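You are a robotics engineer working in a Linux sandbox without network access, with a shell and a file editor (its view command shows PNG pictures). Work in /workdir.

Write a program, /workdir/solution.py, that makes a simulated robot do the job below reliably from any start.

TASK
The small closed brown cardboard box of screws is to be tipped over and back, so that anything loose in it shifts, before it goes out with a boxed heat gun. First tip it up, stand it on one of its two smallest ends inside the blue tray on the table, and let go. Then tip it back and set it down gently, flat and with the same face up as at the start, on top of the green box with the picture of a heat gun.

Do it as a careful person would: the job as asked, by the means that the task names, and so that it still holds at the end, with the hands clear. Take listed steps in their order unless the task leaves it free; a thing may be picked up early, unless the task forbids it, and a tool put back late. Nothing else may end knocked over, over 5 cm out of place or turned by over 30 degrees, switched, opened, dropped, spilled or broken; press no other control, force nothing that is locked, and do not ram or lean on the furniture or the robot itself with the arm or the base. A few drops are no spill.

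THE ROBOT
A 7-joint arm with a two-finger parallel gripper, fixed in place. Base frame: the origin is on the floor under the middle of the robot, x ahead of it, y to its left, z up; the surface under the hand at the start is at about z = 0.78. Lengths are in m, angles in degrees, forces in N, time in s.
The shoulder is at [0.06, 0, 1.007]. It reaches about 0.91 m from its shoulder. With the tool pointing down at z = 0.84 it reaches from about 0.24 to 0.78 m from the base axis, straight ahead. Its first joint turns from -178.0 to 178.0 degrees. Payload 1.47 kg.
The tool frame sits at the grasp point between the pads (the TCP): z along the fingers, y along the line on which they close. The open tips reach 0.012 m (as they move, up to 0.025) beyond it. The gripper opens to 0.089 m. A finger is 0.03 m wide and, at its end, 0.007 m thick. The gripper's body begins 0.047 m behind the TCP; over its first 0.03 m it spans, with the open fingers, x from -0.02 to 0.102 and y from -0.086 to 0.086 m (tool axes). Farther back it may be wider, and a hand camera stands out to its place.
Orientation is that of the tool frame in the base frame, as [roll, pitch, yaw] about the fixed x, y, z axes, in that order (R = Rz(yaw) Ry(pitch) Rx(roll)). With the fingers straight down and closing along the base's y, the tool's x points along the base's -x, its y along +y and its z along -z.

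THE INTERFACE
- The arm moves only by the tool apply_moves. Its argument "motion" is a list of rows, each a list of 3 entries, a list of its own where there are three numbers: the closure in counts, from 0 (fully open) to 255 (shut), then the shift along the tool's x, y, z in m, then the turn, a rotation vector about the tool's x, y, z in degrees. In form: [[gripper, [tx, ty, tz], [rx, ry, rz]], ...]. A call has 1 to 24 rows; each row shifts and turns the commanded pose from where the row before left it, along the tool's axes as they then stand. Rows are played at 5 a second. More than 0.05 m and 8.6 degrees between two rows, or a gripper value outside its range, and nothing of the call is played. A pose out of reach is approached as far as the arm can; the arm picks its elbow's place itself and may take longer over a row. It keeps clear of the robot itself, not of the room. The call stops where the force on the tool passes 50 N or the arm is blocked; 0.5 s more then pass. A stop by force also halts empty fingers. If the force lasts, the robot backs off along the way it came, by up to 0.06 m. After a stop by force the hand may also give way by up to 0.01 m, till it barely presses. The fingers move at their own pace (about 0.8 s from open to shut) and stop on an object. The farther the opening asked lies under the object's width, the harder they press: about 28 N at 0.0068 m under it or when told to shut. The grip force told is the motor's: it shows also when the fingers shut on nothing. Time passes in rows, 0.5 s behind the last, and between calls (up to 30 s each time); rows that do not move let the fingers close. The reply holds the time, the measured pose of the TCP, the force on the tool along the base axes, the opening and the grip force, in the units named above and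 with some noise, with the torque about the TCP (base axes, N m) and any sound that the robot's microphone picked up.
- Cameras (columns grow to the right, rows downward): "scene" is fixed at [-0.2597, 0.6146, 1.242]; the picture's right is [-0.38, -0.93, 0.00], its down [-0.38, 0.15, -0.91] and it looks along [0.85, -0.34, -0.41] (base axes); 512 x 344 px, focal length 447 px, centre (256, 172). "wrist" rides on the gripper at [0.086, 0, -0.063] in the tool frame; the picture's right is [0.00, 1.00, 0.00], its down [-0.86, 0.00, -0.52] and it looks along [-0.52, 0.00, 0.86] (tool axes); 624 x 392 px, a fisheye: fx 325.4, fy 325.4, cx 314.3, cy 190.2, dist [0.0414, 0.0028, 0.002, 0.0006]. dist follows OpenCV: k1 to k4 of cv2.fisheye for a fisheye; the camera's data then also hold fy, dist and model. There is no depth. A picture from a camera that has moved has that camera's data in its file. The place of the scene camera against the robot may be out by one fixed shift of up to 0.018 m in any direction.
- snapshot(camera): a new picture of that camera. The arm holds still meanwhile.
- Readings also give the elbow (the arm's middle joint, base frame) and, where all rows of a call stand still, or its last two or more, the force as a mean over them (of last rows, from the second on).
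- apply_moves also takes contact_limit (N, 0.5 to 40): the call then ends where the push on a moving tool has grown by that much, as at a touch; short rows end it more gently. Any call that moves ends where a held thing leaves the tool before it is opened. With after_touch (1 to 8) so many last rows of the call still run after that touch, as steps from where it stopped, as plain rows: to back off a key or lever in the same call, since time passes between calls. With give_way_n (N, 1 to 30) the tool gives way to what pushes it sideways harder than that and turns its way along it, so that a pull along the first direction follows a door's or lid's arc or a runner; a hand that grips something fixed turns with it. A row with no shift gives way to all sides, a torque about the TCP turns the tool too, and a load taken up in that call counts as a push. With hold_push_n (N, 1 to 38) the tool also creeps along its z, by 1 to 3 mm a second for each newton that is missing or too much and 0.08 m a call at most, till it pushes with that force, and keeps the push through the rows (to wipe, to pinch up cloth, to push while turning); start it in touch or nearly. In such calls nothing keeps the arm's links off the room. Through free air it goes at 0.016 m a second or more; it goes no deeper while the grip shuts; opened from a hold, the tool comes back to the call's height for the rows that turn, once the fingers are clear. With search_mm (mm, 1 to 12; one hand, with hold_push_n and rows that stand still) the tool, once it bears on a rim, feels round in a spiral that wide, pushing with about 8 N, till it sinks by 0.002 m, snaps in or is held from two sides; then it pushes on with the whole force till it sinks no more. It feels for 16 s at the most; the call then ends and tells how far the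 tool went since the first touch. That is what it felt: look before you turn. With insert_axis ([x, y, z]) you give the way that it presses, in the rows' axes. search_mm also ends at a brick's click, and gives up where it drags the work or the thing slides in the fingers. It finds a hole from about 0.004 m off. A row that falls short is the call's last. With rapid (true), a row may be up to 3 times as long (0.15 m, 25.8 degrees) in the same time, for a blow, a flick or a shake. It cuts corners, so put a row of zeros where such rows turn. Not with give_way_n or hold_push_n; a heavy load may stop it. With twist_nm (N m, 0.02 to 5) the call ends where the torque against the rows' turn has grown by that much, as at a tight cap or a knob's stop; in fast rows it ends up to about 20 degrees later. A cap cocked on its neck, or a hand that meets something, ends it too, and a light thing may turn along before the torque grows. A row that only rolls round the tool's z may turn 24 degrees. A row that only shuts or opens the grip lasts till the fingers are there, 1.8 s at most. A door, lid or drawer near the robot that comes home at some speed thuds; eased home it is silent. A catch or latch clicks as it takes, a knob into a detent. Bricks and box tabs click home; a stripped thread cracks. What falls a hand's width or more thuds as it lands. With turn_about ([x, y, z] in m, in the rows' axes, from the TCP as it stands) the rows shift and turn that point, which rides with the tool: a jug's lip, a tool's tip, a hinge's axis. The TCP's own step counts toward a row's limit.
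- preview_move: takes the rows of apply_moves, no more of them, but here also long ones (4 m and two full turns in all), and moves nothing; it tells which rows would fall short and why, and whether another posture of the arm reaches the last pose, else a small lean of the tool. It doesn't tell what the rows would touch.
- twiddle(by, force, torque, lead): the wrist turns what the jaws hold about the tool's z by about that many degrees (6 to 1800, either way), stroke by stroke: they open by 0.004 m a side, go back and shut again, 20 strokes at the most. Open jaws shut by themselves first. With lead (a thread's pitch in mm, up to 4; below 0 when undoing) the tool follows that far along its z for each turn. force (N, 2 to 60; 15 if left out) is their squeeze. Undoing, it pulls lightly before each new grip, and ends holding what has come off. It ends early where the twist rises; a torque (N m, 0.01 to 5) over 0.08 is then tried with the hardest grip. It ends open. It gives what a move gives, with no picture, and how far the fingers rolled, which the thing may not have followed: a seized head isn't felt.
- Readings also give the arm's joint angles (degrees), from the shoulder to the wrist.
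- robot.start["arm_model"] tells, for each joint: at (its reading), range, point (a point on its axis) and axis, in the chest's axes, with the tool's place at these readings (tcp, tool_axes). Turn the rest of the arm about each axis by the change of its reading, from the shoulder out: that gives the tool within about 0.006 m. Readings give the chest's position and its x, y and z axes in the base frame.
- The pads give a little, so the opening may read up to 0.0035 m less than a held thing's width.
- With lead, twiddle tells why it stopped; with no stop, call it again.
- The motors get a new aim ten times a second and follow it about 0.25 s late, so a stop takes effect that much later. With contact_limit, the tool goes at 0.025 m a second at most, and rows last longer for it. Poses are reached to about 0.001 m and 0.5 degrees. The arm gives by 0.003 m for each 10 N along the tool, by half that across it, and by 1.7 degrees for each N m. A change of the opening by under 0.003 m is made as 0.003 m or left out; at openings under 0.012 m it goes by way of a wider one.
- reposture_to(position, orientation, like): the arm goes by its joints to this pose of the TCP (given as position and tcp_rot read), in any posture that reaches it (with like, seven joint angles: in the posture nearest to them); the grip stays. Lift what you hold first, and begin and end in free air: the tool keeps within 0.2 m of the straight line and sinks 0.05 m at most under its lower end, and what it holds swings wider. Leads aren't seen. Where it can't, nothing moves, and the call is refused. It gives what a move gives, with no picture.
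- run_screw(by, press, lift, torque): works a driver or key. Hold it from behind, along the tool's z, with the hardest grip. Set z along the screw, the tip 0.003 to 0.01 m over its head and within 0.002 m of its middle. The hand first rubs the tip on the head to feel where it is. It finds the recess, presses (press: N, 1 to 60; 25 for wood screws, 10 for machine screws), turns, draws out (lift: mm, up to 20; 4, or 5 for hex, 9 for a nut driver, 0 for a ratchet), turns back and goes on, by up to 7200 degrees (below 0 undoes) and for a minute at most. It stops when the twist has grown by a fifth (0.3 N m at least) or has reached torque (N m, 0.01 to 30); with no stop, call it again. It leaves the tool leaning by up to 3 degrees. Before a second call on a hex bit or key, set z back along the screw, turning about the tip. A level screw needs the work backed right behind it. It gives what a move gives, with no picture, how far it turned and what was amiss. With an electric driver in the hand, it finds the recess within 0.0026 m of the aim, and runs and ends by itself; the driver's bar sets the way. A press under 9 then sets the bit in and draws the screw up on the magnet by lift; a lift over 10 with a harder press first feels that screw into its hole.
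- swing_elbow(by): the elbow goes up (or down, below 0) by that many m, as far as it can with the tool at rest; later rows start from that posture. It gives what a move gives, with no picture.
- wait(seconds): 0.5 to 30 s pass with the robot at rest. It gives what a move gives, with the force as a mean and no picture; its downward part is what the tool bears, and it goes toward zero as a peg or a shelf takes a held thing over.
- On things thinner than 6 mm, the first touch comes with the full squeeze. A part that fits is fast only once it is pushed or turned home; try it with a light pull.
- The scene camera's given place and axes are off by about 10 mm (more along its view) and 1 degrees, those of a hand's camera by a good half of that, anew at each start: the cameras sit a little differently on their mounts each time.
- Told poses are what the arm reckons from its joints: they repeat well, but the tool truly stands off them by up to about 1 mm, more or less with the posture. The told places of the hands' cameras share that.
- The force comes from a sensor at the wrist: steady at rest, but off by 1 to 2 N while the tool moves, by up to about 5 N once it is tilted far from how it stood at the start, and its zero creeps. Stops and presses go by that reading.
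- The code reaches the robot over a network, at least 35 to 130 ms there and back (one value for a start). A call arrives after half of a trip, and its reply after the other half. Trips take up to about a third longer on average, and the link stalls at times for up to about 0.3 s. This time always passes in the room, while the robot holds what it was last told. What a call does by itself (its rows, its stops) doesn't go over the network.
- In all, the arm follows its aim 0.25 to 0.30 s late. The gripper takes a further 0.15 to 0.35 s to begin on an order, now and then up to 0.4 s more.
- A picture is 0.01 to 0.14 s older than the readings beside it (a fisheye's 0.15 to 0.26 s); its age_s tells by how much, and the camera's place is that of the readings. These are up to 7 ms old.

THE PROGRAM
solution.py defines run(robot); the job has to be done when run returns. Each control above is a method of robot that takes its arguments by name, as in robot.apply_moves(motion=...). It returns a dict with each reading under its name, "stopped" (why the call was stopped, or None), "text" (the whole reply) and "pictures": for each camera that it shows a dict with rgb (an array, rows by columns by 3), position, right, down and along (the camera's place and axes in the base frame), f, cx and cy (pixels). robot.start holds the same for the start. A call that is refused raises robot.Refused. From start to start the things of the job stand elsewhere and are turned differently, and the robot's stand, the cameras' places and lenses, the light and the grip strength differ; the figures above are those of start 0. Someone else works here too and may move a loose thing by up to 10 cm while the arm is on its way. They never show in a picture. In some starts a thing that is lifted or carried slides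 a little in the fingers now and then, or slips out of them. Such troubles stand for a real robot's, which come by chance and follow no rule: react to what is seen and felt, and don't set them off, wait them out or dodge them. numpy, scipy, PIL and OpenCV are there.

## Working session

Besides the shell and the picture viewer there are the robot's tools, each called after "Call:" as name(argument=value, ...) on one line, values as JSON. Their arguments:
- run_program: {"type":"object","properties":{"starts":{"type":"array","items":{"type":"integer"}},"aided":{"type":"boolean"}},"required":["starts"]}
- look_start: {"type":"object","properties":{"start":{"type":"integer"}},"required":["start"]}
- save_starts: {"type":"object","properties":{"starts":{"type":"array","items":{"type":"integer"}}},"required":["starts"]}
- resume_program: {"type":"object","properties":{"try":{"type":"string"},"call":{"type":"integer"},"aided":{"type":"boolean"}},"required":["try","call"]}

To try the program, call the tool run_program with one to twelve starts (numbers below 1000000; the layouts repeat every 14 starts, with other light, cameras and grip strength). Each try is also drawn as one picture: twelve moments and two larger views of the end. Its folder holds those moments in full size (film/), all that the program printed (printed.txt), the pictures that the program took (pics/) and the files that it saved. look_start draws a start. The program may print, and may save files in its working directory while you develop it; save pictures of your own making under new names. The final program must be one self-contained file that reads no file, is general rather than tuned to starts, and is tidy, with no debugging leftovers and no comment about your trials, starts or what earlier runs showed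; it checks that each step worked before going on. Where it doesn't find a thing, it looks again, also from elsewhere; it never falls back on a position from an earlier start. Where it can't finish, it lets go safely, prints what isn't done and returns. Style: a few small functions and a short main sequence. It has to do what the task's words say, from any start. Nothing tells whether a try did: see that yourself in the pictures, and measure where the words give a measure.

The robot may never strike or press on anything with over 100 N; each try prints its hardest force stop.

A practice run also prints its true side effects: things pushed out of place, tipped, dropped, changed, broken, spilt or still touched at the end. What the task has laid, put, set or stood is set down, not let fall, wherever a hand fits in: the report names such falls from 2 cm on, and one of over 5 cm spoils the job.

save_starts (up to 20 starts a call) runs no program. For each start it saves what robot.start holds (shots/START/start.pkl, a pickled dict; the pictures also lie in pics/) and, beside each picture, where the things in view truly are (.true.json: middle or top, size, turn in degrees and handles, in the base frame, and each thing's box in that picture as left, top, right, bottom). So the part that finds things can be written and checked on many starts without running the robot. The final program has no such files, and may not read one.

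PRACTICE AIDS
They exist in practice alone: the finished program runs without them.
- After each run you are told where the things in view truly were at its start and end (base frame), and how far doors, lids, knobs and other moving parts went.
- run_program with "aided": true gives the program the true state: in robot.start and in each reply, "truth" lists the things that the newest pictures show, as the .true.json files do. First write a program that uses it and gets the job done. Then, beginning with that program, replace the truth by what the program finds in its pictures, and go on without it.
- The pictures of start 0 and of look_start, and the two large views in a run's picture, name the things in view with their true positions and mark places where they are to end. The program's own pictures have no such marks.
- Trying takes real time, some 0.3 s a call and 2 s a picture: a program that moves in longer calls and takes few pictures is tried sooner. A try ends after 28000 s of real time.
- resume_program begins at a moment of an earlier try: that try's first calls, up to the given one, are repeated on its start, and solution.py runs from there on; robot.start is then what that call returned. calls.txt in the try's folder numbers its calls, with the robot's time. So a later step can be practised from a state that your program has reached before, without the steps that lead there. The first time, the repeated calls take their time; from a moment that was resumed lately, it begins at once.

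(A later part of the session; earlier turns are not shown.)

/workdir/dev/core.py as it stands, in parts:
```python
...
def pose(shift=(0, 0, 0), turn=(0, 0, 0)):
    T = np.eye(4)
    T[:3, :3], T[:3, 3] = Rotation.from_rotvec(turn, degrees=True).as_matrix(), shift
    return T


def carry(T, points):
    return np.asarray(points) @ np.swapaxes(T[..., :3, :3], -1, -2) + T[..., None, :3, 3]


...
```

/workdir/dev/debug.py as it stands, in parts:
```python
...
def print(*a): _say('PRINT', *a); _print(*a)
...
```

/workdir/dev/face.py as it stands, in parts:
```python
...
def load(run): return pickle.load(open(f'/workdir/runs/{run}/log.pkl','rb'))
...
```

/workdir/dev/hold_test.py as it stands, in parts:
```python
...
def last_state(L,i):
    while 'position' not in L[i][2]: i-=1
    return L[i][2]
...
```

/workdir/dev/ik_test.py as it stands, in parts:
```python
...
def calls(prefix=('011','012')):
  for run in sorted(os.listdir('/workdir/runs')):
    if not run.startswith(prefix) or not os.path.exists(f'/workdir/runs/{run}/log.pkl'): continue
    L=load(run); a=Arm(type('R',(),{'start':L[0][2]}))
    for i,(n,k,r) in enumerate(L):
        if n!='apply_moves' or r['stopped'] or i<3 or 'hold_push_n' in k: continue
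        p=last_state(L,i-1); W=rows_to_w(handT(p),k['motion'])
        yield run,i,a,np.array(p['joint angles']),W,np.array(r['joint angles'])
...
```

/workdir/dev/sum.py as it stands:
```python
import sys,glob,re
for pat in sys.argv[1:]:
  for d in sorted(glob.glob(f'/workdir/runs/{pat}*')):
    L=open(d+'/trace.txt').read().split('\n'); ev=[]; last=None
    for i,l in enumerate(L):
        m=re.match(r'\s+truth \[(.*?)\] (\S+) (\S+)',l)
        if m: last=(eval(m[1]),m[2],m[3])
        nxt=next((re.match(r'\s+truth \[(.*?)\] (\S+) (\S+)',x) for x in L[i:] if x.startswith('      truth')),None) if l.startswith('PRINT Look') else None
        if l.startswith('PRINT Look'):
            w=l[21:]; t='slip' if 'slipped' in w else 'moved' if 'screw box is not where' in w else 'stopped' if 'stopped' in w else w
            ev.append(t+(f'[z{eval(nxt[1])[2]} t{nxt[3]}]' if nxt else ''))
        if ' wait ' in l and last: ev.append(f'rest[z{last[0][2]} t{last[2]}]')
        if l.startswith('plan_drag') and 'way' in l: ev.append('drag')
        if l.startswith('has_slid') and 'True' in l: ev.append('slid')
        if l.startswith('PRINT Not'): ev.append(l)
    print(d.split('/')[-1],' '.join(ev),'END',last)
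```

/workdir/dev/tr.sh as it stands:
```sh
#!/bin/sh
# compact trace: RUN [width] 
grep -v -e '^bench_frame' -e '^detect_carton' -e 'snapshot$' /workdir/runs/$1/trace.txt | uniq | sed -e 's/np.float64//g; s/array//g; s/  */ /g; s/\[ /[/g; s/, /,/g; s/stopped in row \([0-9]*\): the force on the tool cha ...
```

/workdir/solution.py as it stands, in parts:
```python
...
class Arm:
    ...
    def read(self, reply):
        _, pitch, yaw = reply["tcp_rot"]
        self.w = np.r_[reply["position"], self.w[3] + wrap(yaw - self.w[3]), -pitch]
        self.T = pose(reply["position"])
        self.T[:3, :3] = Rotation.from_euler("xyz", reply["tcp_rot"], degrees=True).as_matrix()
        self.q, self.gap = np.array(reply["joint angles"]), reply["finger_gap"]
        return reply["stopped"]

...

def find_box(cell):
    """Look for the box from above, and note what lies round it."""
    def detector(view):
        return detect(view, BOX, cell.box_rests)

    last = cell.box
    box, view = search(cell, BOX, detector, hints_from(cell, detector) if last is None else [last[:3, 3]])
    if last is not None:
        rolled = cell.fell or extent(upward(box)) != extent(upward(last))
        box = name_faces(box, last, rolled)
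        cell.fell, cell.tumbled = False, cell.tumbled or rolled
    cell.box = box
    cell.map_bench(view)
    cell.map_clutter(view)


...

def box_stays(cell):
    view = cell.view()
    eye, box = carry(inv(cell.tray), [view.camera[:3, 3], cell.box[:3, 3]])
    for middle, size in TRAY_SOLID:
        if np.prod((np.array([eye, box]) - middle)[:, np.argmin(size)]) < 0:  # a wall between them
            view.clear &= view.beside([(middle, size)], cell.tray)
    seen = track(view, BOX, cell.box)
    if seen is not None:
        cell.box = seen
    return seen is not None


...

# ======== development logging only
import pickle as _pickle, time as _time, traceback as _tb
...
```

```bash
cd /workdir; python3 dev/sum.py 014; cat runs/014_start66/trace.txt | cut -c1-170
```

```text
014_start60 slid rest[z0.834 t90] rest[z0.877 t0] END ((0.552, 0.22, 0.877), '-96.0', '0')
014_start61 moved[z0.797 t0] slid there is no free way to set the screw box down.[z0.797 t180] drag slid slip[z0.801 t180] rest[z0.802 t180] rest[z0.834 t90] slid rest[z0.877 t0] END ((0.656, 0.007, 0.877), '-136.0', '0')
014_start62 drag rest[z0.834 t90] slid slid there is no free way to set the screw box down.[z0.883 t0] rest[z0.877 t0] END ((0.53, 0.309, 0.877), '123.0', '0')
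014_start63 rest[z0.797 t0] rest[z0.834 t90] rest[z0.877 t0] END ((0.484, 0.217, 0.877), '70.0', '0')
014_start64 slip[z0.801 t0] rest[z0.801 t0] rest[z0.834 t90] slip[z0.801 t0] rest[z0.877 t0] END ((0.563, 0.07, 0.877), '98.0', '0')
014_start65 slid rest[z0.797 t0] drag moved[z0.797 t0] rest[z0.797 t0] slip[z0.797 t0] drag drag slip[z0.797 t0] rest[z0.834 t90] slid rest[z0.877 t0] END ((0.689, 0.075, 0.877), '67.0', '0')
014_start66 PRINT Not done: standing the screw box in the tray and laying it on the heat gun box; the heat gun box was not found. END ((0.38, 0.548, 0.797), '73.0', '0')
014_start67 rest[z0.797 t0] rest[z0.834 t90] rest[z0.877 t0] END ((0.53, 0.307, 0.877), '94.0', '0')
014_start68 rest[z0.797 t0] rest[z0.834 t90] rest[z0.877 t0] END ((0.55, 0.171, 0.877), '79.0', '0')
014_start69 slip[z0.801 t0] stopped[z0.801 t0] rest[z0.801 t0] slip[z0.801 t0] rest[z0.801 t0] rest[z0.834 t90] slip[z0.801 t0] slid rest[z0.877 t0] END ((0.569, 0.195, 0.877), '111.0', '0')
014_start70 moved[z0.797 t0] slip[z0.797 t0] slip[z0.798 t180] slip[z0.797 t180] slip[z0.798 t180] slip[z0.801 t180] slid there is no free way to set the screw box down.[z0.801 t0] drag rest[z0.801 t0] rest[z0.834 t90] slid rest[z0.877 t0] END ((0.659, 0.125, 0.877), '-108.0', '0')
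014_start71 rest[z0.797 t0] rest[z0.834 t90] slip[z0.801 t0] slid rest[z0.877 t0] END ((0.732, 0.014, 0.877), '92.0', '0')
   #1 apply 8  2.4 [0.3721, 0.2163, 1.1201] [-180.0, 0.1, -180.0] [30, -18, 4, 110, 1, 88, -146] F [0.1, 0.0, -0.1] 0.0887 0.0  
      truth [0.38, 0.548, 0.797] 73.0 0 in tool [-0.007  0.332  0.323]
   #2 repos 0  5.4 [0.3847, 0.197, 1.1195] [180.0, -9.9, 61.0] [28, -25, 0, 119, 5, 78, -34] F [-0.1, -0.1, 0.2] 0.0887 0.1  
   #3 apply 7  7.4 [0.415, 0.1383, 1.0804] [179.7, -31.2, 86.7] [35, -29, -24, 130, 20, 69, -80] F [-0.4, -0.4, 0.5] 0.0887 0.2  
   #4 snapshot
      truth [0.38, 0.548, 0.797] 73.0 0 in tool [ 0.201 -0.061  0.453]
   #5 apply 17  12.3 [0.285, 0.2631, 1.0798] [179.6, -31.0, -16.4] [14, -45, 39, 135, -1, 69, 64] F [0.2, 0.0, 0.2] 0.0887 0.0  
   #6 snapshot
      truth [0.38, 0.548, 0.797] 73.0 0 in tool [-0.136 -0.302  0.246]
calibrate () -> (T([ 0.1503 -0.1345  0.2108] rv[-38.2 -43.6  15.8]), T([0.3605 0.3028 0.84  ] rv[  0.    0.  136.3]))  0.3s
   #7 apply 18  17.0 [0.3661, 0.1593, 1.0795] [179.9, -31.4, 93.5] [66, -48, -41, 136, -2, 68, -62] F [-0.6, -0.5, 0.3] 0.0887 0.1  
   #8 snapshot
      truth [0.38, 0.548, 0.797] 73.0 0 in tool [0.183 0.037 0.443]
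   #9 apply 20  22.0 [0.3565, 0.2142, 1.0803] [179.6, -31.0, -29.3] [6, -38, 36, 132, -8, 68, 70] F [-0.2, 0.1, 0.2] 0.0887 0.1  
   #10 snapshot
      truth [0.38, 0.548, 0.797] 73.0 0 in tool [-0.268 -0.304  0.167]
calibrate () -> (T([0.0014 0.0024 0.1013] rv[0.1 0.2 0. ]), T([0.4717 0.167  0.84  ] rv[  0.    0.  133.4]))  0.3s
detect_carton () -> (0.295, T([0.4496 0.3817 0.82  ] rv[0. 0. 0.]))  0.1s
detect_carton () -> (0.295, T([0.6083 0.2178 0.82  ] rv[   0.    0. -140.]))  0.1s
   #11 apply 12  25.8 [0.5811, 0.37, 1.0805] [-179.9, -31.2, 35.2] [9, 10, 28, 100, -8, 40, 5] F [-0.2, -0.5, 0.4] 0.0887 0.2  
   #12 snapshot
      truth [0.38, 0.548, 0.797] 73.0 0 in tool [-0.2   -0.261  0.211]
detect_carton () -> (0.318, T([0.7675 0.1953 0.82  ] rv[  0.   0. 164.]))  0.1s
   #13 apply 12  29.1 [0.3641, 0.1658, 1.0801] [-179.7, -31.2, 28.7] [12, -53, 12, 150, 17, 52, -14] F [-0.2, -0.6, 0.4] 0.0887 0.1  
   #14 snapshot
      truth [0.38, 0.548, 0.797] 73.0 0 in tool [ 0.022 -0.326  0.346]
detect_carton () -> (0.311, T([0.508  0.1722 0.82  ] rv[   0.    0. -116.]))  0.1s
   #15 apply 20  34.0 [0.0521, -0.1065, 1.082] [179.8, -31.2, -93.8] [-20, -101, 7, 153, -26, 116, 59] F [0.3, 0.1, -0.5] 0.0887 0.0  
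   #16 snapshot
      truth [0.38, 0.548, 0.797] 73.0 0 in tool [-0.725 -0.283 -0.107]
detect_carton () -> (0.298, T([-0.0778  0.0538  0.82  ] rv[  0.   0. -28.]))  0.1s
search TROUBLE the heat gun box was not found
let_go () -> None  0.0s
PRINT Not done: standing the screw box in the tray and laying it on the heat gun box; the heat gun box was not found.
```

```bash
cd /workdir/dev; export OMP_NUM_THREADS=1; python3 sheet3.py green 014_start66:4,6,8,10,12,14
```

```text
(no output)
```

View /workdir/dev/v.png

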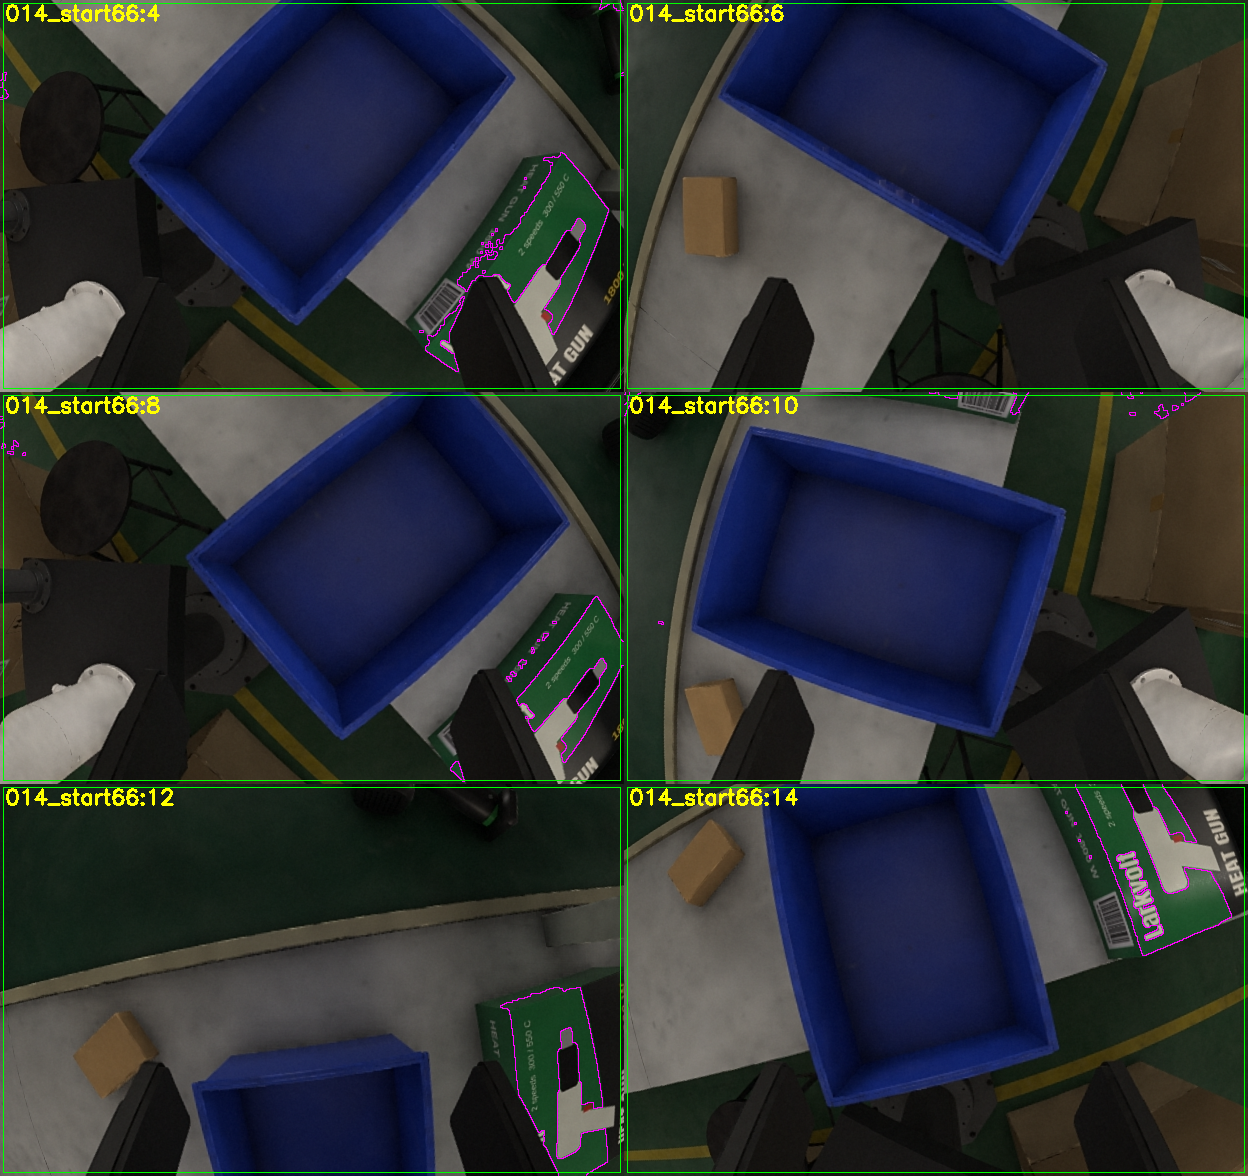

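```bash
cd /workdir/dev; export OMP_NUM_THREADS=1; cat hold_test.py | head -20; python3 - <<'E'
from hold_test import *
for run in ('014_start66','014_start65','014_start60'):
    L=load(run)
    for i in (4,6):
        p=L[i][2]['pictures']['wrist']; s=last_state(L,i)
        print(run,i,{k:(np.round(v,4).tolist() if k!='model' else v) for k,v in p.items() if k!='rgb'},p['rgb'].shape)
        T=pose(s['position']); T[:3,:3]=Rotation.from_euler('xyz',s['tcp_rot'],degrees=True).as_matrix()
        print('   cam in tool',carry(inv(T),p['position']), np.array(p['along'])@T[:3,:3])
    print([t for t in L[10][2].get('truth',[]) if 'tray' in t['name']])
E
grep -h calibrate ../runs/014*/trace.txt
```

```text
import sys
sys.path.insert(0,'/workdir/dev')
from face import *
import re
np.set_printoptions(suppress=True, precision=4, linewidth=200)
def handT(r):
    T=pose(r['position']); T[:3,:3]=Rotation.from_euler('xyz',r['tcp_rot'],degrees=True).as_matrix(); return T
def last_state(L,i):
    while 'position' not in L[i][2]: i-=1
    return L[i][2]
def mount_of(run):
    s=[l for l in open(f'/workdir/runs/{run}/trace.txt') if l.startswith('calibrate')][-1]
    v=[float(x) for x in re.findall(r'-?\d+\.\d*',s)]
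    return pose(v[:3],v[3:6])
def view_at(run,L,i,white):
    v=View(L[i][2]['pictures']['wrist'],mount_of(run),white); r=last_state(L,i); H=handT(r)
    fingers=[((0,s*(r['finger_gap']/2+0.032),-0.02),(0.036,0.07,0.075)) for s in (-1,1)]
    v.clear&=v.beside(fingers,H); return v,H
def pitch(hold): return np.degrees(np.arctan2(*(hold[:3,:3]@UP)[[0,2]]))
if __name__=='__main__':
014_start66 4 {'position': [0.4162, 0.1783, 1.1805], 'right': [0.9982, -0.06, 0.0041], 'down': [-0.06, -0.9982, -0.001], 'along': [0.0041, 0.0008, -1.0], 'f': 325.4, 'cx': 314.3, 'cy': 190.2, 'fy': 325.4, 'dist': [0.0414, 0.0028, 0.002, 0.0006], 'model': 'fisheye', 'age_s': 0.196} (392, 624, 3)
   cam in tool [[ 0.0861 -0.0008 -0.0649]] [-0.5171 -0.0004  0.8559]
014_start66 6 {'position': [0.3239, 0.2509, 1.1799], 'right': [-0.2851, -0.9585, 0.0061], 'down': [-0.9585, 0.2851, 0.0027], 'along': [-0.0043, -0.005, -1.0], 'f': 325.4, 'cx': 314.3, 'cy': 190.2, 'fy': 325.4, 'dist': [0.0414, 0.0028, 0.002, 0.0006], 'model': 'fisheye', 'age_s': 0.182} (392, 624, 3)
   cam in tool [[ 0.0865  0.0012 -0.0648]] [-0.5174  0.      0.8558]
[{'name': 'parts tray', 'top': [0.433, 0.248, 0.784], 'size': [0.288, 0.188], 'yaw': -136.0}, {'name': 'parts tray', 'centre': [0.433, 0.248, 0.84], 'size': [0.3, 0.2, 0.12], 'yaw': -136.0, 'tilt': 0, 'foot_top_z': [0.78, 0.9]}]
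014_start65 4 {'position': [0.5607, 0.2693, 1.1801], 'right': [0.9984, -0.0568, 0.0018], 'down': [-0.0568, -0.9984, 0.0005], 'along': [0.0017, -0.0006, -1.0], 'f': 325.4, 'cx': 314.3, 'cy': 190.2, 'fy': 325.4, 'dist': [0.0414, 0.0028, 0.002, 0.0006], 'model': 'fisheye', 'age_s': 0.235} (392, 624, 3)
   cam in tool [[ 0.0866  0.0017 -0.0646]] [-0.517   0.0002  0.856 ]
014_start65 6 {'position': [0.5809, 0.355, 1.1807], 'right': [-0.3966, -0.918, -0.0012], 'down': [-0.918, 0.3966, 0.0029], 'along': [-0.0022, 0.0022, -1.0], 'f': 325.4, 'cx': 314.3, 'cy': 190.2, 'fy': 325.4, 'dist': [0.0414, 0.0028, 0.002, 0.0006], 'model': 'fisheye', 'age_s': 0.239} (392, 624, 3)
   cam in tool [[ 0.0882  0.     -0.064 ]] [-0.516  -0.0011  0.8566]
[{'name': 'parts tray', 'top': [0.543, 0.34, 0.784], 'size': [0.288, 0.188], 'yaw': -39.0}, {'name': 'parts tray', 'centre': [0.543, 0.34, 0.84], 'size': [0.3, 0.2, 0.12], 'yaw': -39.0, 'tilt': 0, 'foot_top_z': [0.78, 0.9]}]
014_start60 4 {'position': [0.3459, 0.4374, 1.1798], 'right': [0.9043, 0.4268, -0.0002], 'down': [0.4268, -0.9043, 0.0025], 'along': [0.0009, -0.0024, -1.0], 'f': 325.4, 'cx': 314.3, 'cy': 190.2, 'fy': 325.4, 'dist': [0.0414, 0.0028, 0.002, 0.0006], 'model': 'fisheye', 'age_s': 0.223} (392, 624, 3)
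   cam in tool [[ 0.088   0.0005 -0.0637]] [-0.5172 -0.0002  0.8559]
014_start60 6 {'position': [0.2979, 0.4636, 1.1801], 'right': [0.0724, -0.9974, 0.003], 'down': [-0.9974, -0.0724, 0.0019], 'along': [-0.0017, -0.003, -1.0], 'f': 325.4, 'cx': 314.3, 'cy': 190.2, 'fy': 325.4, 'dist': [0.0414, 0.0028, 0.002, 0.0006], 'model': 'fisheye', 'age_s': 0.236} (392, 624, 3)
   cam in tool [[ 0.0868 -0.0018 -0.0644]] [-0.5167  0.0014  0.8562]
[{'name': 'parts tray', 'top': [0.327, 0.463, 0.784], 'size': [0.288, 0.188], 'yaw': -129.0}, {'name': 'parts tray', 'centre': [0.327, 0.463, 0.84], 'size': [0.3, 0.2, 0.12], 'yaw': -129.0, 'tilt': 0, 'foot_top_z': [0.78, 0.9]}]
calibrate () -> (T([-0.0021 -0.0033  0.0109] rv[ 0.2  0.2 -0. ]), T([0.3275 0.4647 0.84  ] rv[ 0.   0.  50.7]))  0.1s
calibrate () -> (T([ 0.0005  0.0011 -0.0014] rv[ 0.2 -0.2 -0. ]), T([0.3953 0.26   0.84  ] rv[ 0.   0.  82.8]))  0.1s
calibrate () -> (T([ 0.0034 -0.0007 -0.018 ] rv[-0.5 -0.5  0. ]), T([0.3509 0.5456 0.84  ] rv[  0.    0.  -61.1]))  0.2s
calibrate () -> (T([-0.002  -0.002  -0.0035] rv[ 0.  -0.2  0. ]), T([0.2281 0.4137 0.84  ] rv[ 0.   0.  72.8]))  0.1s
calibrate () -> (T([0.0023 0.0025 0.0105] rv[-0.3  0.   0. ]), T([0.4155 0.3264 0.84  ] rv[  0.    0.  -39.9]))  0.1s
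calibrate () -> (T([ 0.0149 -0.0105  0.1028] rv[-0.  -0.6  0. ]), T([0.6137 0.3924 0.84  ] rv[ 0.   0.  51.5]))  0.2s
calibrate () -> (T([0.0031 0.0006 0.0175] rv[-0.3 -0.5  0. ]), T([0.5429 0.3373 0.84  ] rv[  0.    0.  -38.7]))  0.1s
calibrate () -> (T([ 0.1503 -0.1345  0.2108] rv[-38.2 -43.6  15.8]), T([0.3605 0.3028 0.84  ] rv[  0.    0.  136.3]))  0.3s
calibrate () -> (T([0.0014 0.0024 0.1013] rv[0.1 0.2 0. ]), T([0.4717 0.167  0.84  ] rv[  0.    0.  133.4]))  0.3s
calibrate () -> (T([ 0.0045 -0.0007 -0.0017] rv[ 0.6 -0.3  0. ]), T([0.2652 0.4778 0.84  ] rv[  0.    0.  -50.5]))  0.1s
calibrate () -> (T([ 0.0006 -0.0012 -0.0008] rv[-0.3 -0.  -0. ]), T([0.3909 0.4411 0.84  ] rv[  0.    0.  -44.1]))  0.1s
calibrate () -> (T([-0.0002  0.0041 -0.0105] rv[0.3 0.5 0. ]), T([0.3401 0.3714 0.84  ] rv[ 0.  0. 29.]))  0.2s
calibrate () -> (T([-0.0018 -0.0087  0.0012] rv[-0.3 -0.3 -0. ]), T([0.4551 0.3462 0.84  ] rv[ 0.   0.  27.9]))  0.1s
calibrate () -> (T([-0.0027 -0.0021  0.0014] rv[-0.1 -0.7 -0. ]), T([0.4709 0.2624 0.84  ] rv[ 0.   0.  80.5]))  0.1s
```

```bash
cd /workdir; sh dev/tr.sh 014_start61 170 | grep -v '^track\|^lid_ag' | sed -n '25,125p'
```

```text
let_go () -> None 0.0s
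 #18 11 37.5 [0.1671,0.3643,1.1199] [-180.0,-0.3,88.7]  0.0889 0.0 
 #19 repos 0 39.5 [0.3598,0.2341,1.1196] [-179.9,-10.1,67.8]  0.0889 0.0 
 #20 8 42.5 [0.3324,0.2102,1.0802] [179.8,-31.1,37.8]  0.0889 0.1 
 truth [0.221,0.396,0.797] 180.0 0 in tool [-0.124 -0.216 0.255]
search (blue tray) -> (T([0.3941 0.2594 0.84 ] rv[0. 0. 82.7]),.) 0.3s
 #22 14 46.3 [0.5938,-0.0078,1.0806] [180.0,-30.8,-0.6]  0.0889 0.1 
 truth [0.221,0.396,0.797] 180.0 0 in tool [-0.469 -0.4 0.051]
search (heat gun box) -> (T([0.6746 -0.0098 0.82 ] rv[0. 0. -140.]),.) 0.3s
 #24 22 51.7 [0.1828,0.394,1.0787] [179.7,-30.8,72.8]  0.0889 0.0 
 truth [0.221,0.396,0.797] 180.0 0 in tool [-0.133 0.035 0.249]
 #26 5 54.1 [0.1891,0.3201,1.0795] [-179.7,-31.4,68.0]  0.0889 0.0 
 truth [0.221,0.396,0.797] 180.0 0 in tool [-0.077 0.003 0.284]
search  -> (T([0.219 0.3951 0.7975] rv[0. 0. -0.5]),.) 1.4s
name_faces () -> T([0.219 0.3951 0.7975] rv[0. 0. -0.5]) last T([0.2052 0.4688 0.7975] rv[0. 0. -1.3]) fell False 0.0s
plan_transfer (tray_spots/0.95) -> (G(front[0. 1. 0.] tilt -30.0 carry -30.0 up[0. 1. 0.] w0.07),way) 0.7s
 #28 12 58.9 [0.2197,0.4215,0.8776] [-179.8,30.2,89.5]  0.0889 0.1 
 truth [0.221,0.396,0.797] 180.0 0 in tool [0.019 0.002 0.082]
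 #30 3 60.4 [0.2187,0.4199,0.8781] [-179.8,30.1,89.5]  0.0889 0.1 
 #31 5 6 64.2 [0.2202,0.4195,0.8084] [179.6,30.3,89.2]  0.0889 0.0 
 truth [0.221,0.396,0.797] 180.0 0 in tool [-0.015 0.001 0.022]
 #33 3 6 65.7 [0.22,0.4198,0.808] [179.8,29.6,89.3]  0.0889 0.0 
 #34 6 67.9 [0.22,0.4198,0.8084] [179.8,29.6,89.7]  0.068 23.0 
 truth [0.221,0.395,0.798] 180.0 0 in tool [-0.016 0.001 0.021]
 #35 12 70.9 [0.2205,0.4204,0.9544] [-179.6,30.3,89.7]  0.068 23.1 
 truth [0.221,0.396,0.94] 179.0 4 in tool [-0.014 0.001 0.025]
 #36 9 73.9 [0.3728,0.2832,0.9549] [179.9,29.9,112.6]  0.068 23.3 
 truth [0.382,0.26,0.94] -157.0 4 in tool [-0.014 -0. 0.025]
has_slid () -> True T([-0.0218 -0.0016 0.0166] rv[-159.6 -0.2 90.1]) 0.1s
PRINT Looking again: there is no free way to set the screw box down.
 #38 10 76.8 [0.2248,0.4058,0.955] [179.9,29.8,94.0]  0.0589 0.0 stopped in row 7: the held thing left the tool; the commanded pose is ['stopped in row 7: the held thing 
 truth [0.213,0.281,0.797] -4.0 180 in tool [-0.029 -0.021 0.199]
 #39 6 79.2 [0.2247,0.4058,0.9553] [179.9,29.7,94.1]  0.0889 0.0 
let_go () -> None 0.4s
 #40 9 81.6 [0.2024,0.3524,1.1193] [179.9,0.3,94.2]  0.0889 0.1 
 #41 repos 0 82.8 [0.3604,0.2325,1.1203] [-179.6,-10.3,67.6]  0.0889 0.1 
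 #42 8 85.1 [0.3307,0.2106,1.0801] [179.3,-30.8,38.5]  0.0889 0.0 
 truth [0.213,0.281,0.797] -4.0 180 in tool [-0.186 -0.131 0.217]
search (blue tray) -> (T([0.3939 0.2593 0.84 ] rv[0. 0. 82.7]),.) 0.2s
 #44 14 88.8 [0.5941,-0.009,1.0795] [-179.8,-30.8,-1.2]  0.0889 0.2 
 truth [0.213,0.281,0.797] -4.0 180 in tool [-0.477 -0.282 0.045]
search (heat gun box) -> (T([0.6745 -0.0066 0.82 ] rv[0. 0. -140.]),.) 0.1s
 #46 18 93.2 [0.2261,0.2764,1.0784] [179.6,-31.0,59.3]  0.0889 0.0 
 truth [0.213,0.281,0.797] -4.0 180 in tool [-0.147 -0.015 0.24 ]
 #48 5 95.3 [0.1736,0.21,1.0798] [-179.8,-31.1,61.4]  0.0889 0.0 
 truth [0.213,0.281,0.797] -4.0 180 in tool [-0.077 0.002 0.284]
search  -> (T([0.2115 0.2797 0.7975] rv[0. 0. -4.5]),.) 0.8s
name_faces () -> T([0.2115 0.2797 0.7975] rv[180. 0. -4.5]) last T([0.2682 0.3455 0.9515] rv[-9.6 0.1 8.7]) fell True 0.0s
plan_transfer (tray_spots/0.95) -> None 0.0s
plan_transfer (bench_spots/0.00) -> None 0.0s
plan_transfer (bench_spots/0.95) -> None 0.0s
plan_drag (bench_spots/0.00) -> (way,[[0.2025 0.2953 0.839 61.559 0. ]
 [0.1625 0.3645 0.839 61.559 0. ]]) 0.2s
 #50 6 98.5 [0.1737,0.2101,1.0799] [-179.8,-31.1,61.4]  0.0296 0.0 
 #51 10 101.1 [0.2023,0.2952,0.9092] [180.0,-0.2,61.5]  0.0296 0.1 
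 truth [0.213,0.281,0.797] -4.0 180 in tool [-0.008 0.016 0.112]
 #53 4 5 104.5 [0.2026,0.2947,0.8551] [-180.0,0.3,61.5]  0.0296 0.0 
 #54 20 3 107.7 [0.2028,0.2954,0.8397] [180.0,-0.1,61.5]  0.0296 0.1 TOUCH 13
 #55 12 110.7 [0.1629,0.365,0.8395] [180.0,-0.2,61.5]  0.03 0.3 
 truth [0.179,0.345,0.797] -4.0 180 in tool [-0.01 0.024 0.042]
 #56 7 112.7 [0.1624,0.3642,0.9077] [180.0,-0.2,61.5]  0.0296 0.0 
 truth [0.179,0.344,0.797] -4.0 180 in tool [-0.01 0.024 0.111]
 #57 6 115.6 [0.1623,0.3642,0.9078] [180.0,-0.2,61.5]  0.0889 0.0 
 #58 11 118.4 [0.147,0.2729,1.0805] [-179.9,-30.9,72.2]  0.0889 0.1 
 truth [0.179,0.344,0.797] -4.0 180 in tool [-0.079 0.009 0.283]
search  -> (T([0.1766 0.3432 0.7975] rv[0. 0. -4.4]),.) 0.4s
name_faces () -> T([0.1766 0.3432 0.7975] rv[180. 0. -4.4]) last T([0.1713 0.3488 0.7973] rv[-179.9 -0. -4.6]) fell False 0.0s
plan_transfer (tray_spots/0.95) -> (G(front[-0. -1. -0.] tilt -30.0 carry -30.0 up[-0. -1. -0.] w0.07),way) 0.4s
 #60 11 122.1 [0.1794,0.3707,0.8779] [179.8,30.1,85.5]  0.0889 0.0 
 truth [0.179,0.344,0.797] -4.0 180 in tool [0.018 0.001 0.083]
 #62 3 123.5 [0.1787,0.3689,0.8778] [179.9,30.0,85.5]  0.0889 0.0 
 #63 5 6 127.3 [0.1787,0.3682,0.8083] [179.9,30.0,85.5]  0.0889 0.1 
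 truth [0.179,0.344,0.797] -4.0 180 in tool [-0.015 0.002 0.022]
 #65 3 6 128.8 [0.1788,0.3681,0.8085] [-179.6,29.8,85.7]  0.0889 0.0 
 #66 6 131.2 [0.1793,0.3688,0.8089] [-179.6,29.8,86.2]  0.0684 23.2 
 truth [0.178,0.344,0.798] -4.0 180 in tool [-0.016 0. 0.022]
 #67 12 134.2 [0.1784,0.369,0.9543] [179.9,30.0,86.0]  0.068 23.5 
 truth [0.177,0.343,0.937] -4.0 173 in tool [-0.014 0. 0.028]
 #68 10 137.2 [0.401,0.3074,0.9555] [180.0,30.1,82.8]  0.068 22.7 
 truth [0.398,0.282,0.935] -7.0 169 in tool [-0.012 0. 0.031]
has_slid () -> True T([-0.0188 -0.0009 0.0277] rv[33.9 0.3 90.1]) 0.0s
 #70 14 141.3 [0.3966,0.2799,0.9552] [179.8,30.1,-14.3]  0.068 23.0 
 truth [0.372,0.285,0.934] -104.0 168 in tool [-0.011 0.001 0.031]
 #71 14 144.1 [0.3928,0.2597,0.9552] [179.8,30.3,-87.6]  0.0589 0.0 stopped in row 11: the held thing left the tool; the commanded pose is ['heard: thud','stopped in row 
 truth [0.387,0.28,0.801] -166.0 180 in tool [0.06 0.004 0.144]
PRINT Looking again: the screw box slipped out of the fingers.
 #72 6 146.5 [0.3927,0.2598,0.9551] [179.9,30.3,-87.5]  0.0889 0.0 
let_go () -> None 0.0s
 #73 9 148.9 [0.3602,0.2336,1.1205] [-179.7,0.1,-87.8]  0.0889 0.0 
 #74 repos 0 152.7 [0.36,0.233,1.12] [-180.0,-10.0,67.8]  0.0889 0.1 
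 #75 8 154.9 [0.3312,0.2103,1.0795] [179.9,-31.1,37.8]  0.0889 0.1 
 truth [0.387,0.28,0.801] -166.0 180 in tool [-0.07 -0.021 0.283]
search (blue tray) -> (T([0.3943 0.2593 0.84 ] rv[0. 0. 82.7]),.) 0.2s
 #77 14 158.6 [0.5945,-0.0056,1.0799] [179.9,-31.0,-0.3]  0.0889 0.0 
 truth [0.387,0.28,0.801] -166.0 180 in tool [-0.323 -0.285 0.131]
search (heat gun box) -> (T([0.6748 -0.0068 0.82 ] rv[0. 0. -140.]),.) 0.2s
 #79 15 162.5 [0.3282,0.2398,1.0811] [-179.5,-30.9,41.5]  0.0889 0.0 
 truth [0.387,0.28,0.801] -166.0 180 in tool [-0.083 0.011 0.277]
search  -> (T([0.3866 0.2794 0.8015] rv[0. 0. 14.3]),.) 0.4s
name_faces () -> T([0.3866 0.2794 0.8015] rv[-180. 0. -165.7]) last T([0.3874 0.2922 0.9404] rv[-176.1 -0.4 -166.3]) fell True 0.0s
plan_transfer (tray_spots/0.95) -> None 0.0s
```

```bash
cd /workdir; sh dev/tr.sh 014_start62 170 | grep -v '^track\|^lid_ag' | tail -62 | head -48; echo; sh dev/tr.sh 014_start70 170 | grep -B3 -A6 -e 'no free way' | head -60;  grep -e name_faces -e PRINT -e 'left the tool' -A1 runs/014_start70/trace.txt | grep -v '^--\|plan_tr' | sed -e 's/  */ /g; s/F \[.*stopped in/../' | cut -c1-180
```

```text
 #43 3 91.1 [0.3956,0.4936,0.9394] [179.7,30.0,151.3]  0.0884 0.0 
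 #44 5 6 95.2 [0.3962,0.4936,0.8626] [-179.8,30.0,152.0]  0.0884 0.1 
 #45 6 97.7 [0.3961,0.4936,0.8633] [-179.8,30.0,152.0]  0.0685 25.2 
 truth [0.404,0.49,0.834] -118.0 90 in tool [0.007 0.001 0.03 ]
 #46 13 101.0 [0.3964,0.4942,0.8827] [179.6,-25.1,152.2]  0.0685 24.9 
 truth [0.38,0.504,0.859] -118.0 35 in tool [0.007 0.001 0.03 ]
 #47 13 104.2 [0.396,0.4937,0.9546] [-179.8,-60.0,151.8]  0.0685 24.0 
 truth [0.37,0.508,0.946] -118.0 0 in tool [0.007 0. 0.03 ]
 #48 12 107.3 [0.5494,0.2683,0.9557] [-179.8,-59.9,107.8]  0.0685 24.7 
 truth [0.54,0.297,0.947] -162.0 0 in tool [0.008 -0. 0.03 ]
 truth [0.541,0.297,0.947] -162.0 0 in tool [0.007 0.001 0.03 ]
has_slid () -> True T([0.0044 -0.0005 0.034 ] rv[125.1 0. 90.3]) 0.0s
 #50 9 109.9 [0.5168,0.2805,0.9544] [-179.6,-59.9,62.9]  0.0685 24.9 
 truth [0.53,0.307,0.946] 153.0 0 in tool [0.008 -0. 0.03 ]
has_slid () -> True T([0.0193 -0.004 0.0254] rv[99. 0.1 90.2]) 0.0s
PRINT Looking again: there is no free way to set the screw box down.
 #52 21 3 115.1 [0.5173,0.28,0.8915] [179.4,-60.0,63.7]  0.0685 24.8 
 truth [0.531,0.307,0.883] 153.0 0 in tool [0.008 -0. 0.03 ]
 #53 20 3 116.6 [0.5166,0.2806,0.8861] [-179.6,-59.9,62.4]  0.0685 25.3 TOUCH 4
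 truth [0.531,0.307,0.878] 153.0 0 in tool [0.008 0.001 0.03 ]
 #54 6 118.8 [0.5166,0.2807,0.8861] [-179.6,-59.9,62.4]  0.0888 0.1 
 truth [0.53,0.307,0.877] 153.0 0 in tool [0.007 -0. 0.03 ]
 #55 7 120.8 [0.5164,0.2805,0.9561] [179.4,-60.0,62.7]  0.0888 0.0 
let_go () -> None 0.2s
 #56 13 124.0 [0.3854,0.1985,1.1206] [-180.0,0.3,62.9]  0.0888 0.1 
 #57 repos 0 125.6 [0.2384,0.3349,1.1203] [-180.0,-10.1,92.0]  0.0888 0.2 
 #58 8 127.8 [0.3136,0.475,1.0796] [-179.9,-30.7,62.1]  0.0888 0.1 
 truth [0.53,0.307,0.877] 153.0 0 in tool [-0.144 0.27 0.15 ]
search (blue tray) -> (T([0.351 0.5458 0.84 ] rv[0. 0. 118.9]),.) 0.2s
 #60 11 130.9 [0.4624,0.263,1.0798] [-180.0,-31.3,33.2]  0.0888 0.1 
 truth [0.53,0.307,0.877] 153.0 0 in tool [-0.036 0. 0.215]
search (heat gun box) -> (T([0.5279 0.3076 0.82 ] rv[0. 0. -136.]),.) 0.1s
 #62 3 132.4 [0.4611,0.2661,1.08] [-180.0,-31.3,33.2]  0.0888 0.1 
 truth [0.53,0.307,0.877] 153.0 0 in tool [-0.037 0.004 0.215]
search  -> (T([0.5278 0.3061 0.8775] rv[0. 0. -27.7]),.) 0.4s
name_faces () -> T([0.5278 0.3061 0.8775] rv[0. 0. -27.7]) last T([0.5275 0.3106 0.8901] rv[-21.1 0.3 -27.5]) fell False 0.0s
plan_transfer (carton_spots/0.95) -> (G(front[0. 1. 0.] tilt 7.5 carry 7.5 up[0. 0. 1.] w0.07),way) 0.1s
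 #64 8 135.3 [0.5269,0.3065,0.9542] [-179.7,-7.2,62.4]  0.0888 0.0 
 truth [0.53,0.307,0.877] 153.0 0 in tool [-0.008 0.003 0.077]
 #66 3 136.7 [0.5284,0.3059,0.9554] [179.8,-7.3,62.4]  0.0888 0.1 
 #67 5 6 140.6 [0.5295,0.3066,0.8845] [179.9,-7.7,62.4]  0.0888 0.0 
 truth [0.53,0.307,0.877] 153.0 0 in tool [-0. 0. 0.008]
 #69 3 6 142.1 [0.5296,0.3046,0.8842] [-180.0,-7.7,62.9]  0.0888 0.1 
 #70 6 144.5 [0.5295,0.3047,0.8852] [-180.0,-7.7,62.9]  0.0685 23.4 
 truth [0.531,0.307,0.878] 153.0 0 in tool [0.002 0. 0.008]
 #71 8 146.9 [0.5293,0.305,0.9548] [-179.6,-7.2,62.8]  0.0685 23.6 
 truth [0.531,0.307,0.947] 153.0 1 in tool [0.002 0.001 0.008]
 #72 7 149.0 [0.5276,0.3072,0.9556] [179.6,-7.9,33.3]  0.0685 24.0 

 #127 6 259.7 [0.4834,0.3343,0.9551] [-179.8,30.1,-3.6]  0.0684 23.7 
 truth [0.457,0.336,0.944] 86.0 180 in tool [-0.017 0. 0.023]
has_slid () -> True T([-0.0205 0.0018 0.0158] rv[-20.3 -0.3 -90. ]) 0.1s
PRINT Looking again: there is no free way to set the screw box down.
 #129 22 263.1 [0.3483,0.403,0.9535] [180.0,29.9,61.1]  0.0588 0.2 stopped in row 10: the held thing left the tool; the commanded pose is ['heard: thud','stopped in row 1
 truth [0.367,0.291,0.801] -148.0 0 in tool [-0.001 0.07 0.177]
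 #130 6 265.5 [0.3481,0.4033,0.9537] [180.0,29.8,61.1]  0.0888 0.0 
let_go () -> None 0.3s
 #131 10 268.1 [0.2814,0.3086,1.1201] [179.9,-0.2,61.2]  0.0888 0.1 
 #132 repos 0 269.4 [0.3459,0.2501,1.1202] [-180.0,-10.1,71.2]  0.0888 0.0 
PRINT Looking again: the screw box is not where it was.
 #15 apply 7 28.5 [0.3136, 0.5486, 0.9489] [179.7, -37.3, 151.5] [42, 31, 14, 84, 31, 73, -109] F [-0.5, 1.4, 0.9] 0.0888 0.1 
name_faces () -> T([0.2808 0.486 0.7975] rv[ 0. 0. 58.7]) last T([0.2898 0.5626 0.7975] rv[ 0. 0. 61.1]) fell False 0.0s
 #33 apply 12 63.5 [0.2574, 0.5015, 0.9171] [179.9, -52.6, -30.8] [76, 35, 15, 87, -51, 94, 135] .. row 8: the held thing left the tool; the commanded pose is now the measured one'
 truth [0.282, 0.486, 0.797] 59.0 0 in tool [-0.078 0.001 0.096]
PRINT Looking again: the screw box slipped out of the fingers.
 #34 apply 6 65.9 [0.2574, 0.5013, 0.9174] [179.7, -52.6, -30.7] [76, 35, 15, 87, -51, 95, 135] F [0.9, -0.7, -1.1] 0.0888 0.0 
name_faces () -> T([0.2808 0.4838 0.7975] rv[ 0. 0. 58.5]) last T([0.2819 0.4862 0.8714] rv[ 0.2 -0.1 58.9]) fell True 0.0s
 #52 apply 10 103.5 [0.338, 0.3943, 0.9552] [179.6, -52.5, -14.5] [64, 4, 12, 125, -60, 68, 123] .. row 5: the held thing left the tool; the commanded pose is now the measured one'
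PRINT Looking again: the screw box slipped out of the fingers.
 #53 apply 6 105.9 [0.3383, 0.3941, 0.9552] [179.6, -52.6, -14.5] [64, 4, 12, 125, -60, 68, 123] F [0.5, -1.2, -1.1] 0.0888 0.3 
name_faces () -> T([0.2298 0.4677 0.7975] rv[180. 0. 49.5]) last T([0.3331 0.4247 0.9444] rv[ 0.1 0.2 68.9]) fell True 0.0s
 #71 apply 12 141.0 [0.2097, 0.4867, 0.955] [179.9, -37.9, -40.3] [73, 26, 18, 88, -36, 94, 137] .. row 12: the held thing left the tool; the commanded pose is now the measured one
 truth [0.236, 0.468, 0.797] 41.0 180 in tool [-0.072 -0.003 0.144]
PRINT Looking again: the screw box slipped out of the fingers.
 #72 apply 6 143.4 [0.2097, 0.4867, 0.955] [179.9, -37.9, -40.3] [73, 26, 18, 88, -36, 94, 137] F [1.3, -0.4, -0.9] 0.0888 0.0 
name_faces () -> T([0.2354 0.4652 0.7975] rv[180. 0. 40.3]) last T([0.2309 0.4675 0.9077] rv[179.7 -0.2 49.7]) fell True 0.0s
 #89 apply 22 177.3 [0.267, 0.4597, 0.9549] [179.9, 30.1, 106.4] [60, 30, 18, 80, -23, 99, -26] .. row 4: the held thing left the tool; the commanded pose is now the measured one']
PRINT Looking again: the screw box slipped out of the fingers.
 #90 apply 6 179.8 [0.2671, 0.4597, 0.9549] [179.9, 30.1, 106.4] [60, 30, 18, 80, -23, 99, -26] F [1.6, 0.0, -0.2] 0.0888 0.1 
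name_faces () -> T([0.257 0.4449 0.7975] rv[180. 0. 30.2]) last T([0.2586 0.4473 0.9444] rv[179.7 -0. 27.7]) fell True 0.0s
 #110 apply 15 8 221.4 [0.3851, 0.3355, 0.8821] [-179.9, -41.2, 176.2] [32, 30, 2, 93, 23, 91, -149] .. row 9: the held thing left the tool; the commanded pose is now the measured 
 truth [0.367, 0.345, 0.801] 87.0 180 in tool [-0.039 0.008 0.073]
PRINT Looking again: the screw box slipped out of the fingers.
 #111 apply 6 223.8 [0.385, 0.3354, 0.882] [-179.9, -41.2, 176.2] [32, 30, 2, 93, 23, 91, -149] F [0.7, 1.3, 1.2] 0.0888 0.2 
name_faces () -> T([0.3657 0.3426 0.8015] rv[-180. 0. 86.9]) last T([0.3884 0.336 0.8521] rv[-117.8 -0.2 86.1]) fell True 0.0s
PRINT Looking again: there is no free way to set the screw box down.
 #129 apply 22 263.1 [0.3483, 0.403, 0.9535] [180.0, 29.9, 61.1] [37, 35, 27, 73, -14, 105, 3] .. row 10: the held thing left the tool; the commanded pose is now the measured one']
 truth [0.367, 0.291, 0.801] -148.0 0 in tool [-0.001 0.07 0.177]
name_faces () -> T([0.3657 0.2896 0.8015] rv[ 0. 0. -148.]) last T([0.356 0.3708 0.9517] rv[-170.3 0.2 140.1]) fell True 0.0s
name_faces () -> T([0.4423 0.2903 0.8015] rv[ 0. 0. -149.3]) last T([0.4453 0.2891 0.801 ] rv[ -0.3 -0.1 -148.4]) fell False 0.0s
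PRINT Done: the screw box stood on end in the tray and now lies on the heat gun box.
PRINT It fell on the way, so which face is up was judged from how it rolled.
```

```bash
cd /workdir/dev; export OMP_NUM_THREADS=1; cat > replay.py <<'E'
"""Replays logged runs with their own solution.py and records the state at each vision call."""
import sys,glob,pickle,os,numpy as np,warnings; warnings.filterwarnings('ignore')
for pat in sys.argv[1:]:
  for d in sorted(glob.glob(f'/workdir/runs/{pat}*')):
    if os.path.exists(d+'/rec.pkl'): continue
    L=pickle.load(open(d+'/log.pkl','rb')); src=open(d+'/solution.py').read().split('# ======== development')[0]
    G={'__name__':'sol','print':lambda *a:None}; exec(src,G); rec=[]; S={}
    class Rb:
        start=L[0][2]; i=0
        class Refused(Exception): pass
        def __getattr__(s,n):
            def call(**k):
                s.i+=1; assert L[s.i][0]==n,(d,s.i,n); return L[s.i][2]
            return call
    rb=Rb()
    def state(c): return dict(i=rb.i,mount=c.mount,white=c.white,tray=c.tray,carton=c.carton,box=None if c.box is None else c.box.copy(),bench=c.bench,hold=None if c.hold is None else c.hold.copy(),T=c.arm.T.copy(),gap=c.arm.gap,w=c.arm.w.copy(),q=c.arm.q.copy())
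    def hook(name):
        f=G[name]
        def g(c,*a):
            s=state(c)
            try: return f(c,*a)
            finally: rec.append((name,s,state(c)))
        G[name]=g
    for n in ('has_slid','box_stays','find_box','release'): hook(n)
    try: G['run'](rb)
    except Exception as e: print(d,'replay broke',repr(e))
    pickle.dump(rec,open(d+'/rec.pkl','wb')); print(d.split('/')[-1],len(rec),end='; ',flush=True)
E
time python3 replay.py 012 013 014
```

```text
012_start26 11; 012_start4 49; 012_start5 12; 012_start6 19; 012_start7 21; 013_start12 37; 013_start26 46; 013_start4 20; 013_start7 17; 014_start60 11; 014_start61 30; 014_start62 19; 014_start63 15; 014_start64 21; 014_start65 43; 014_start66 1; 014_start67 15; 014_start68 15; 014_start69 32; 014_start70 45; 014_start71 19; 
real	4m17.874s
user	4m15.364s
sys	0m2.503s
```

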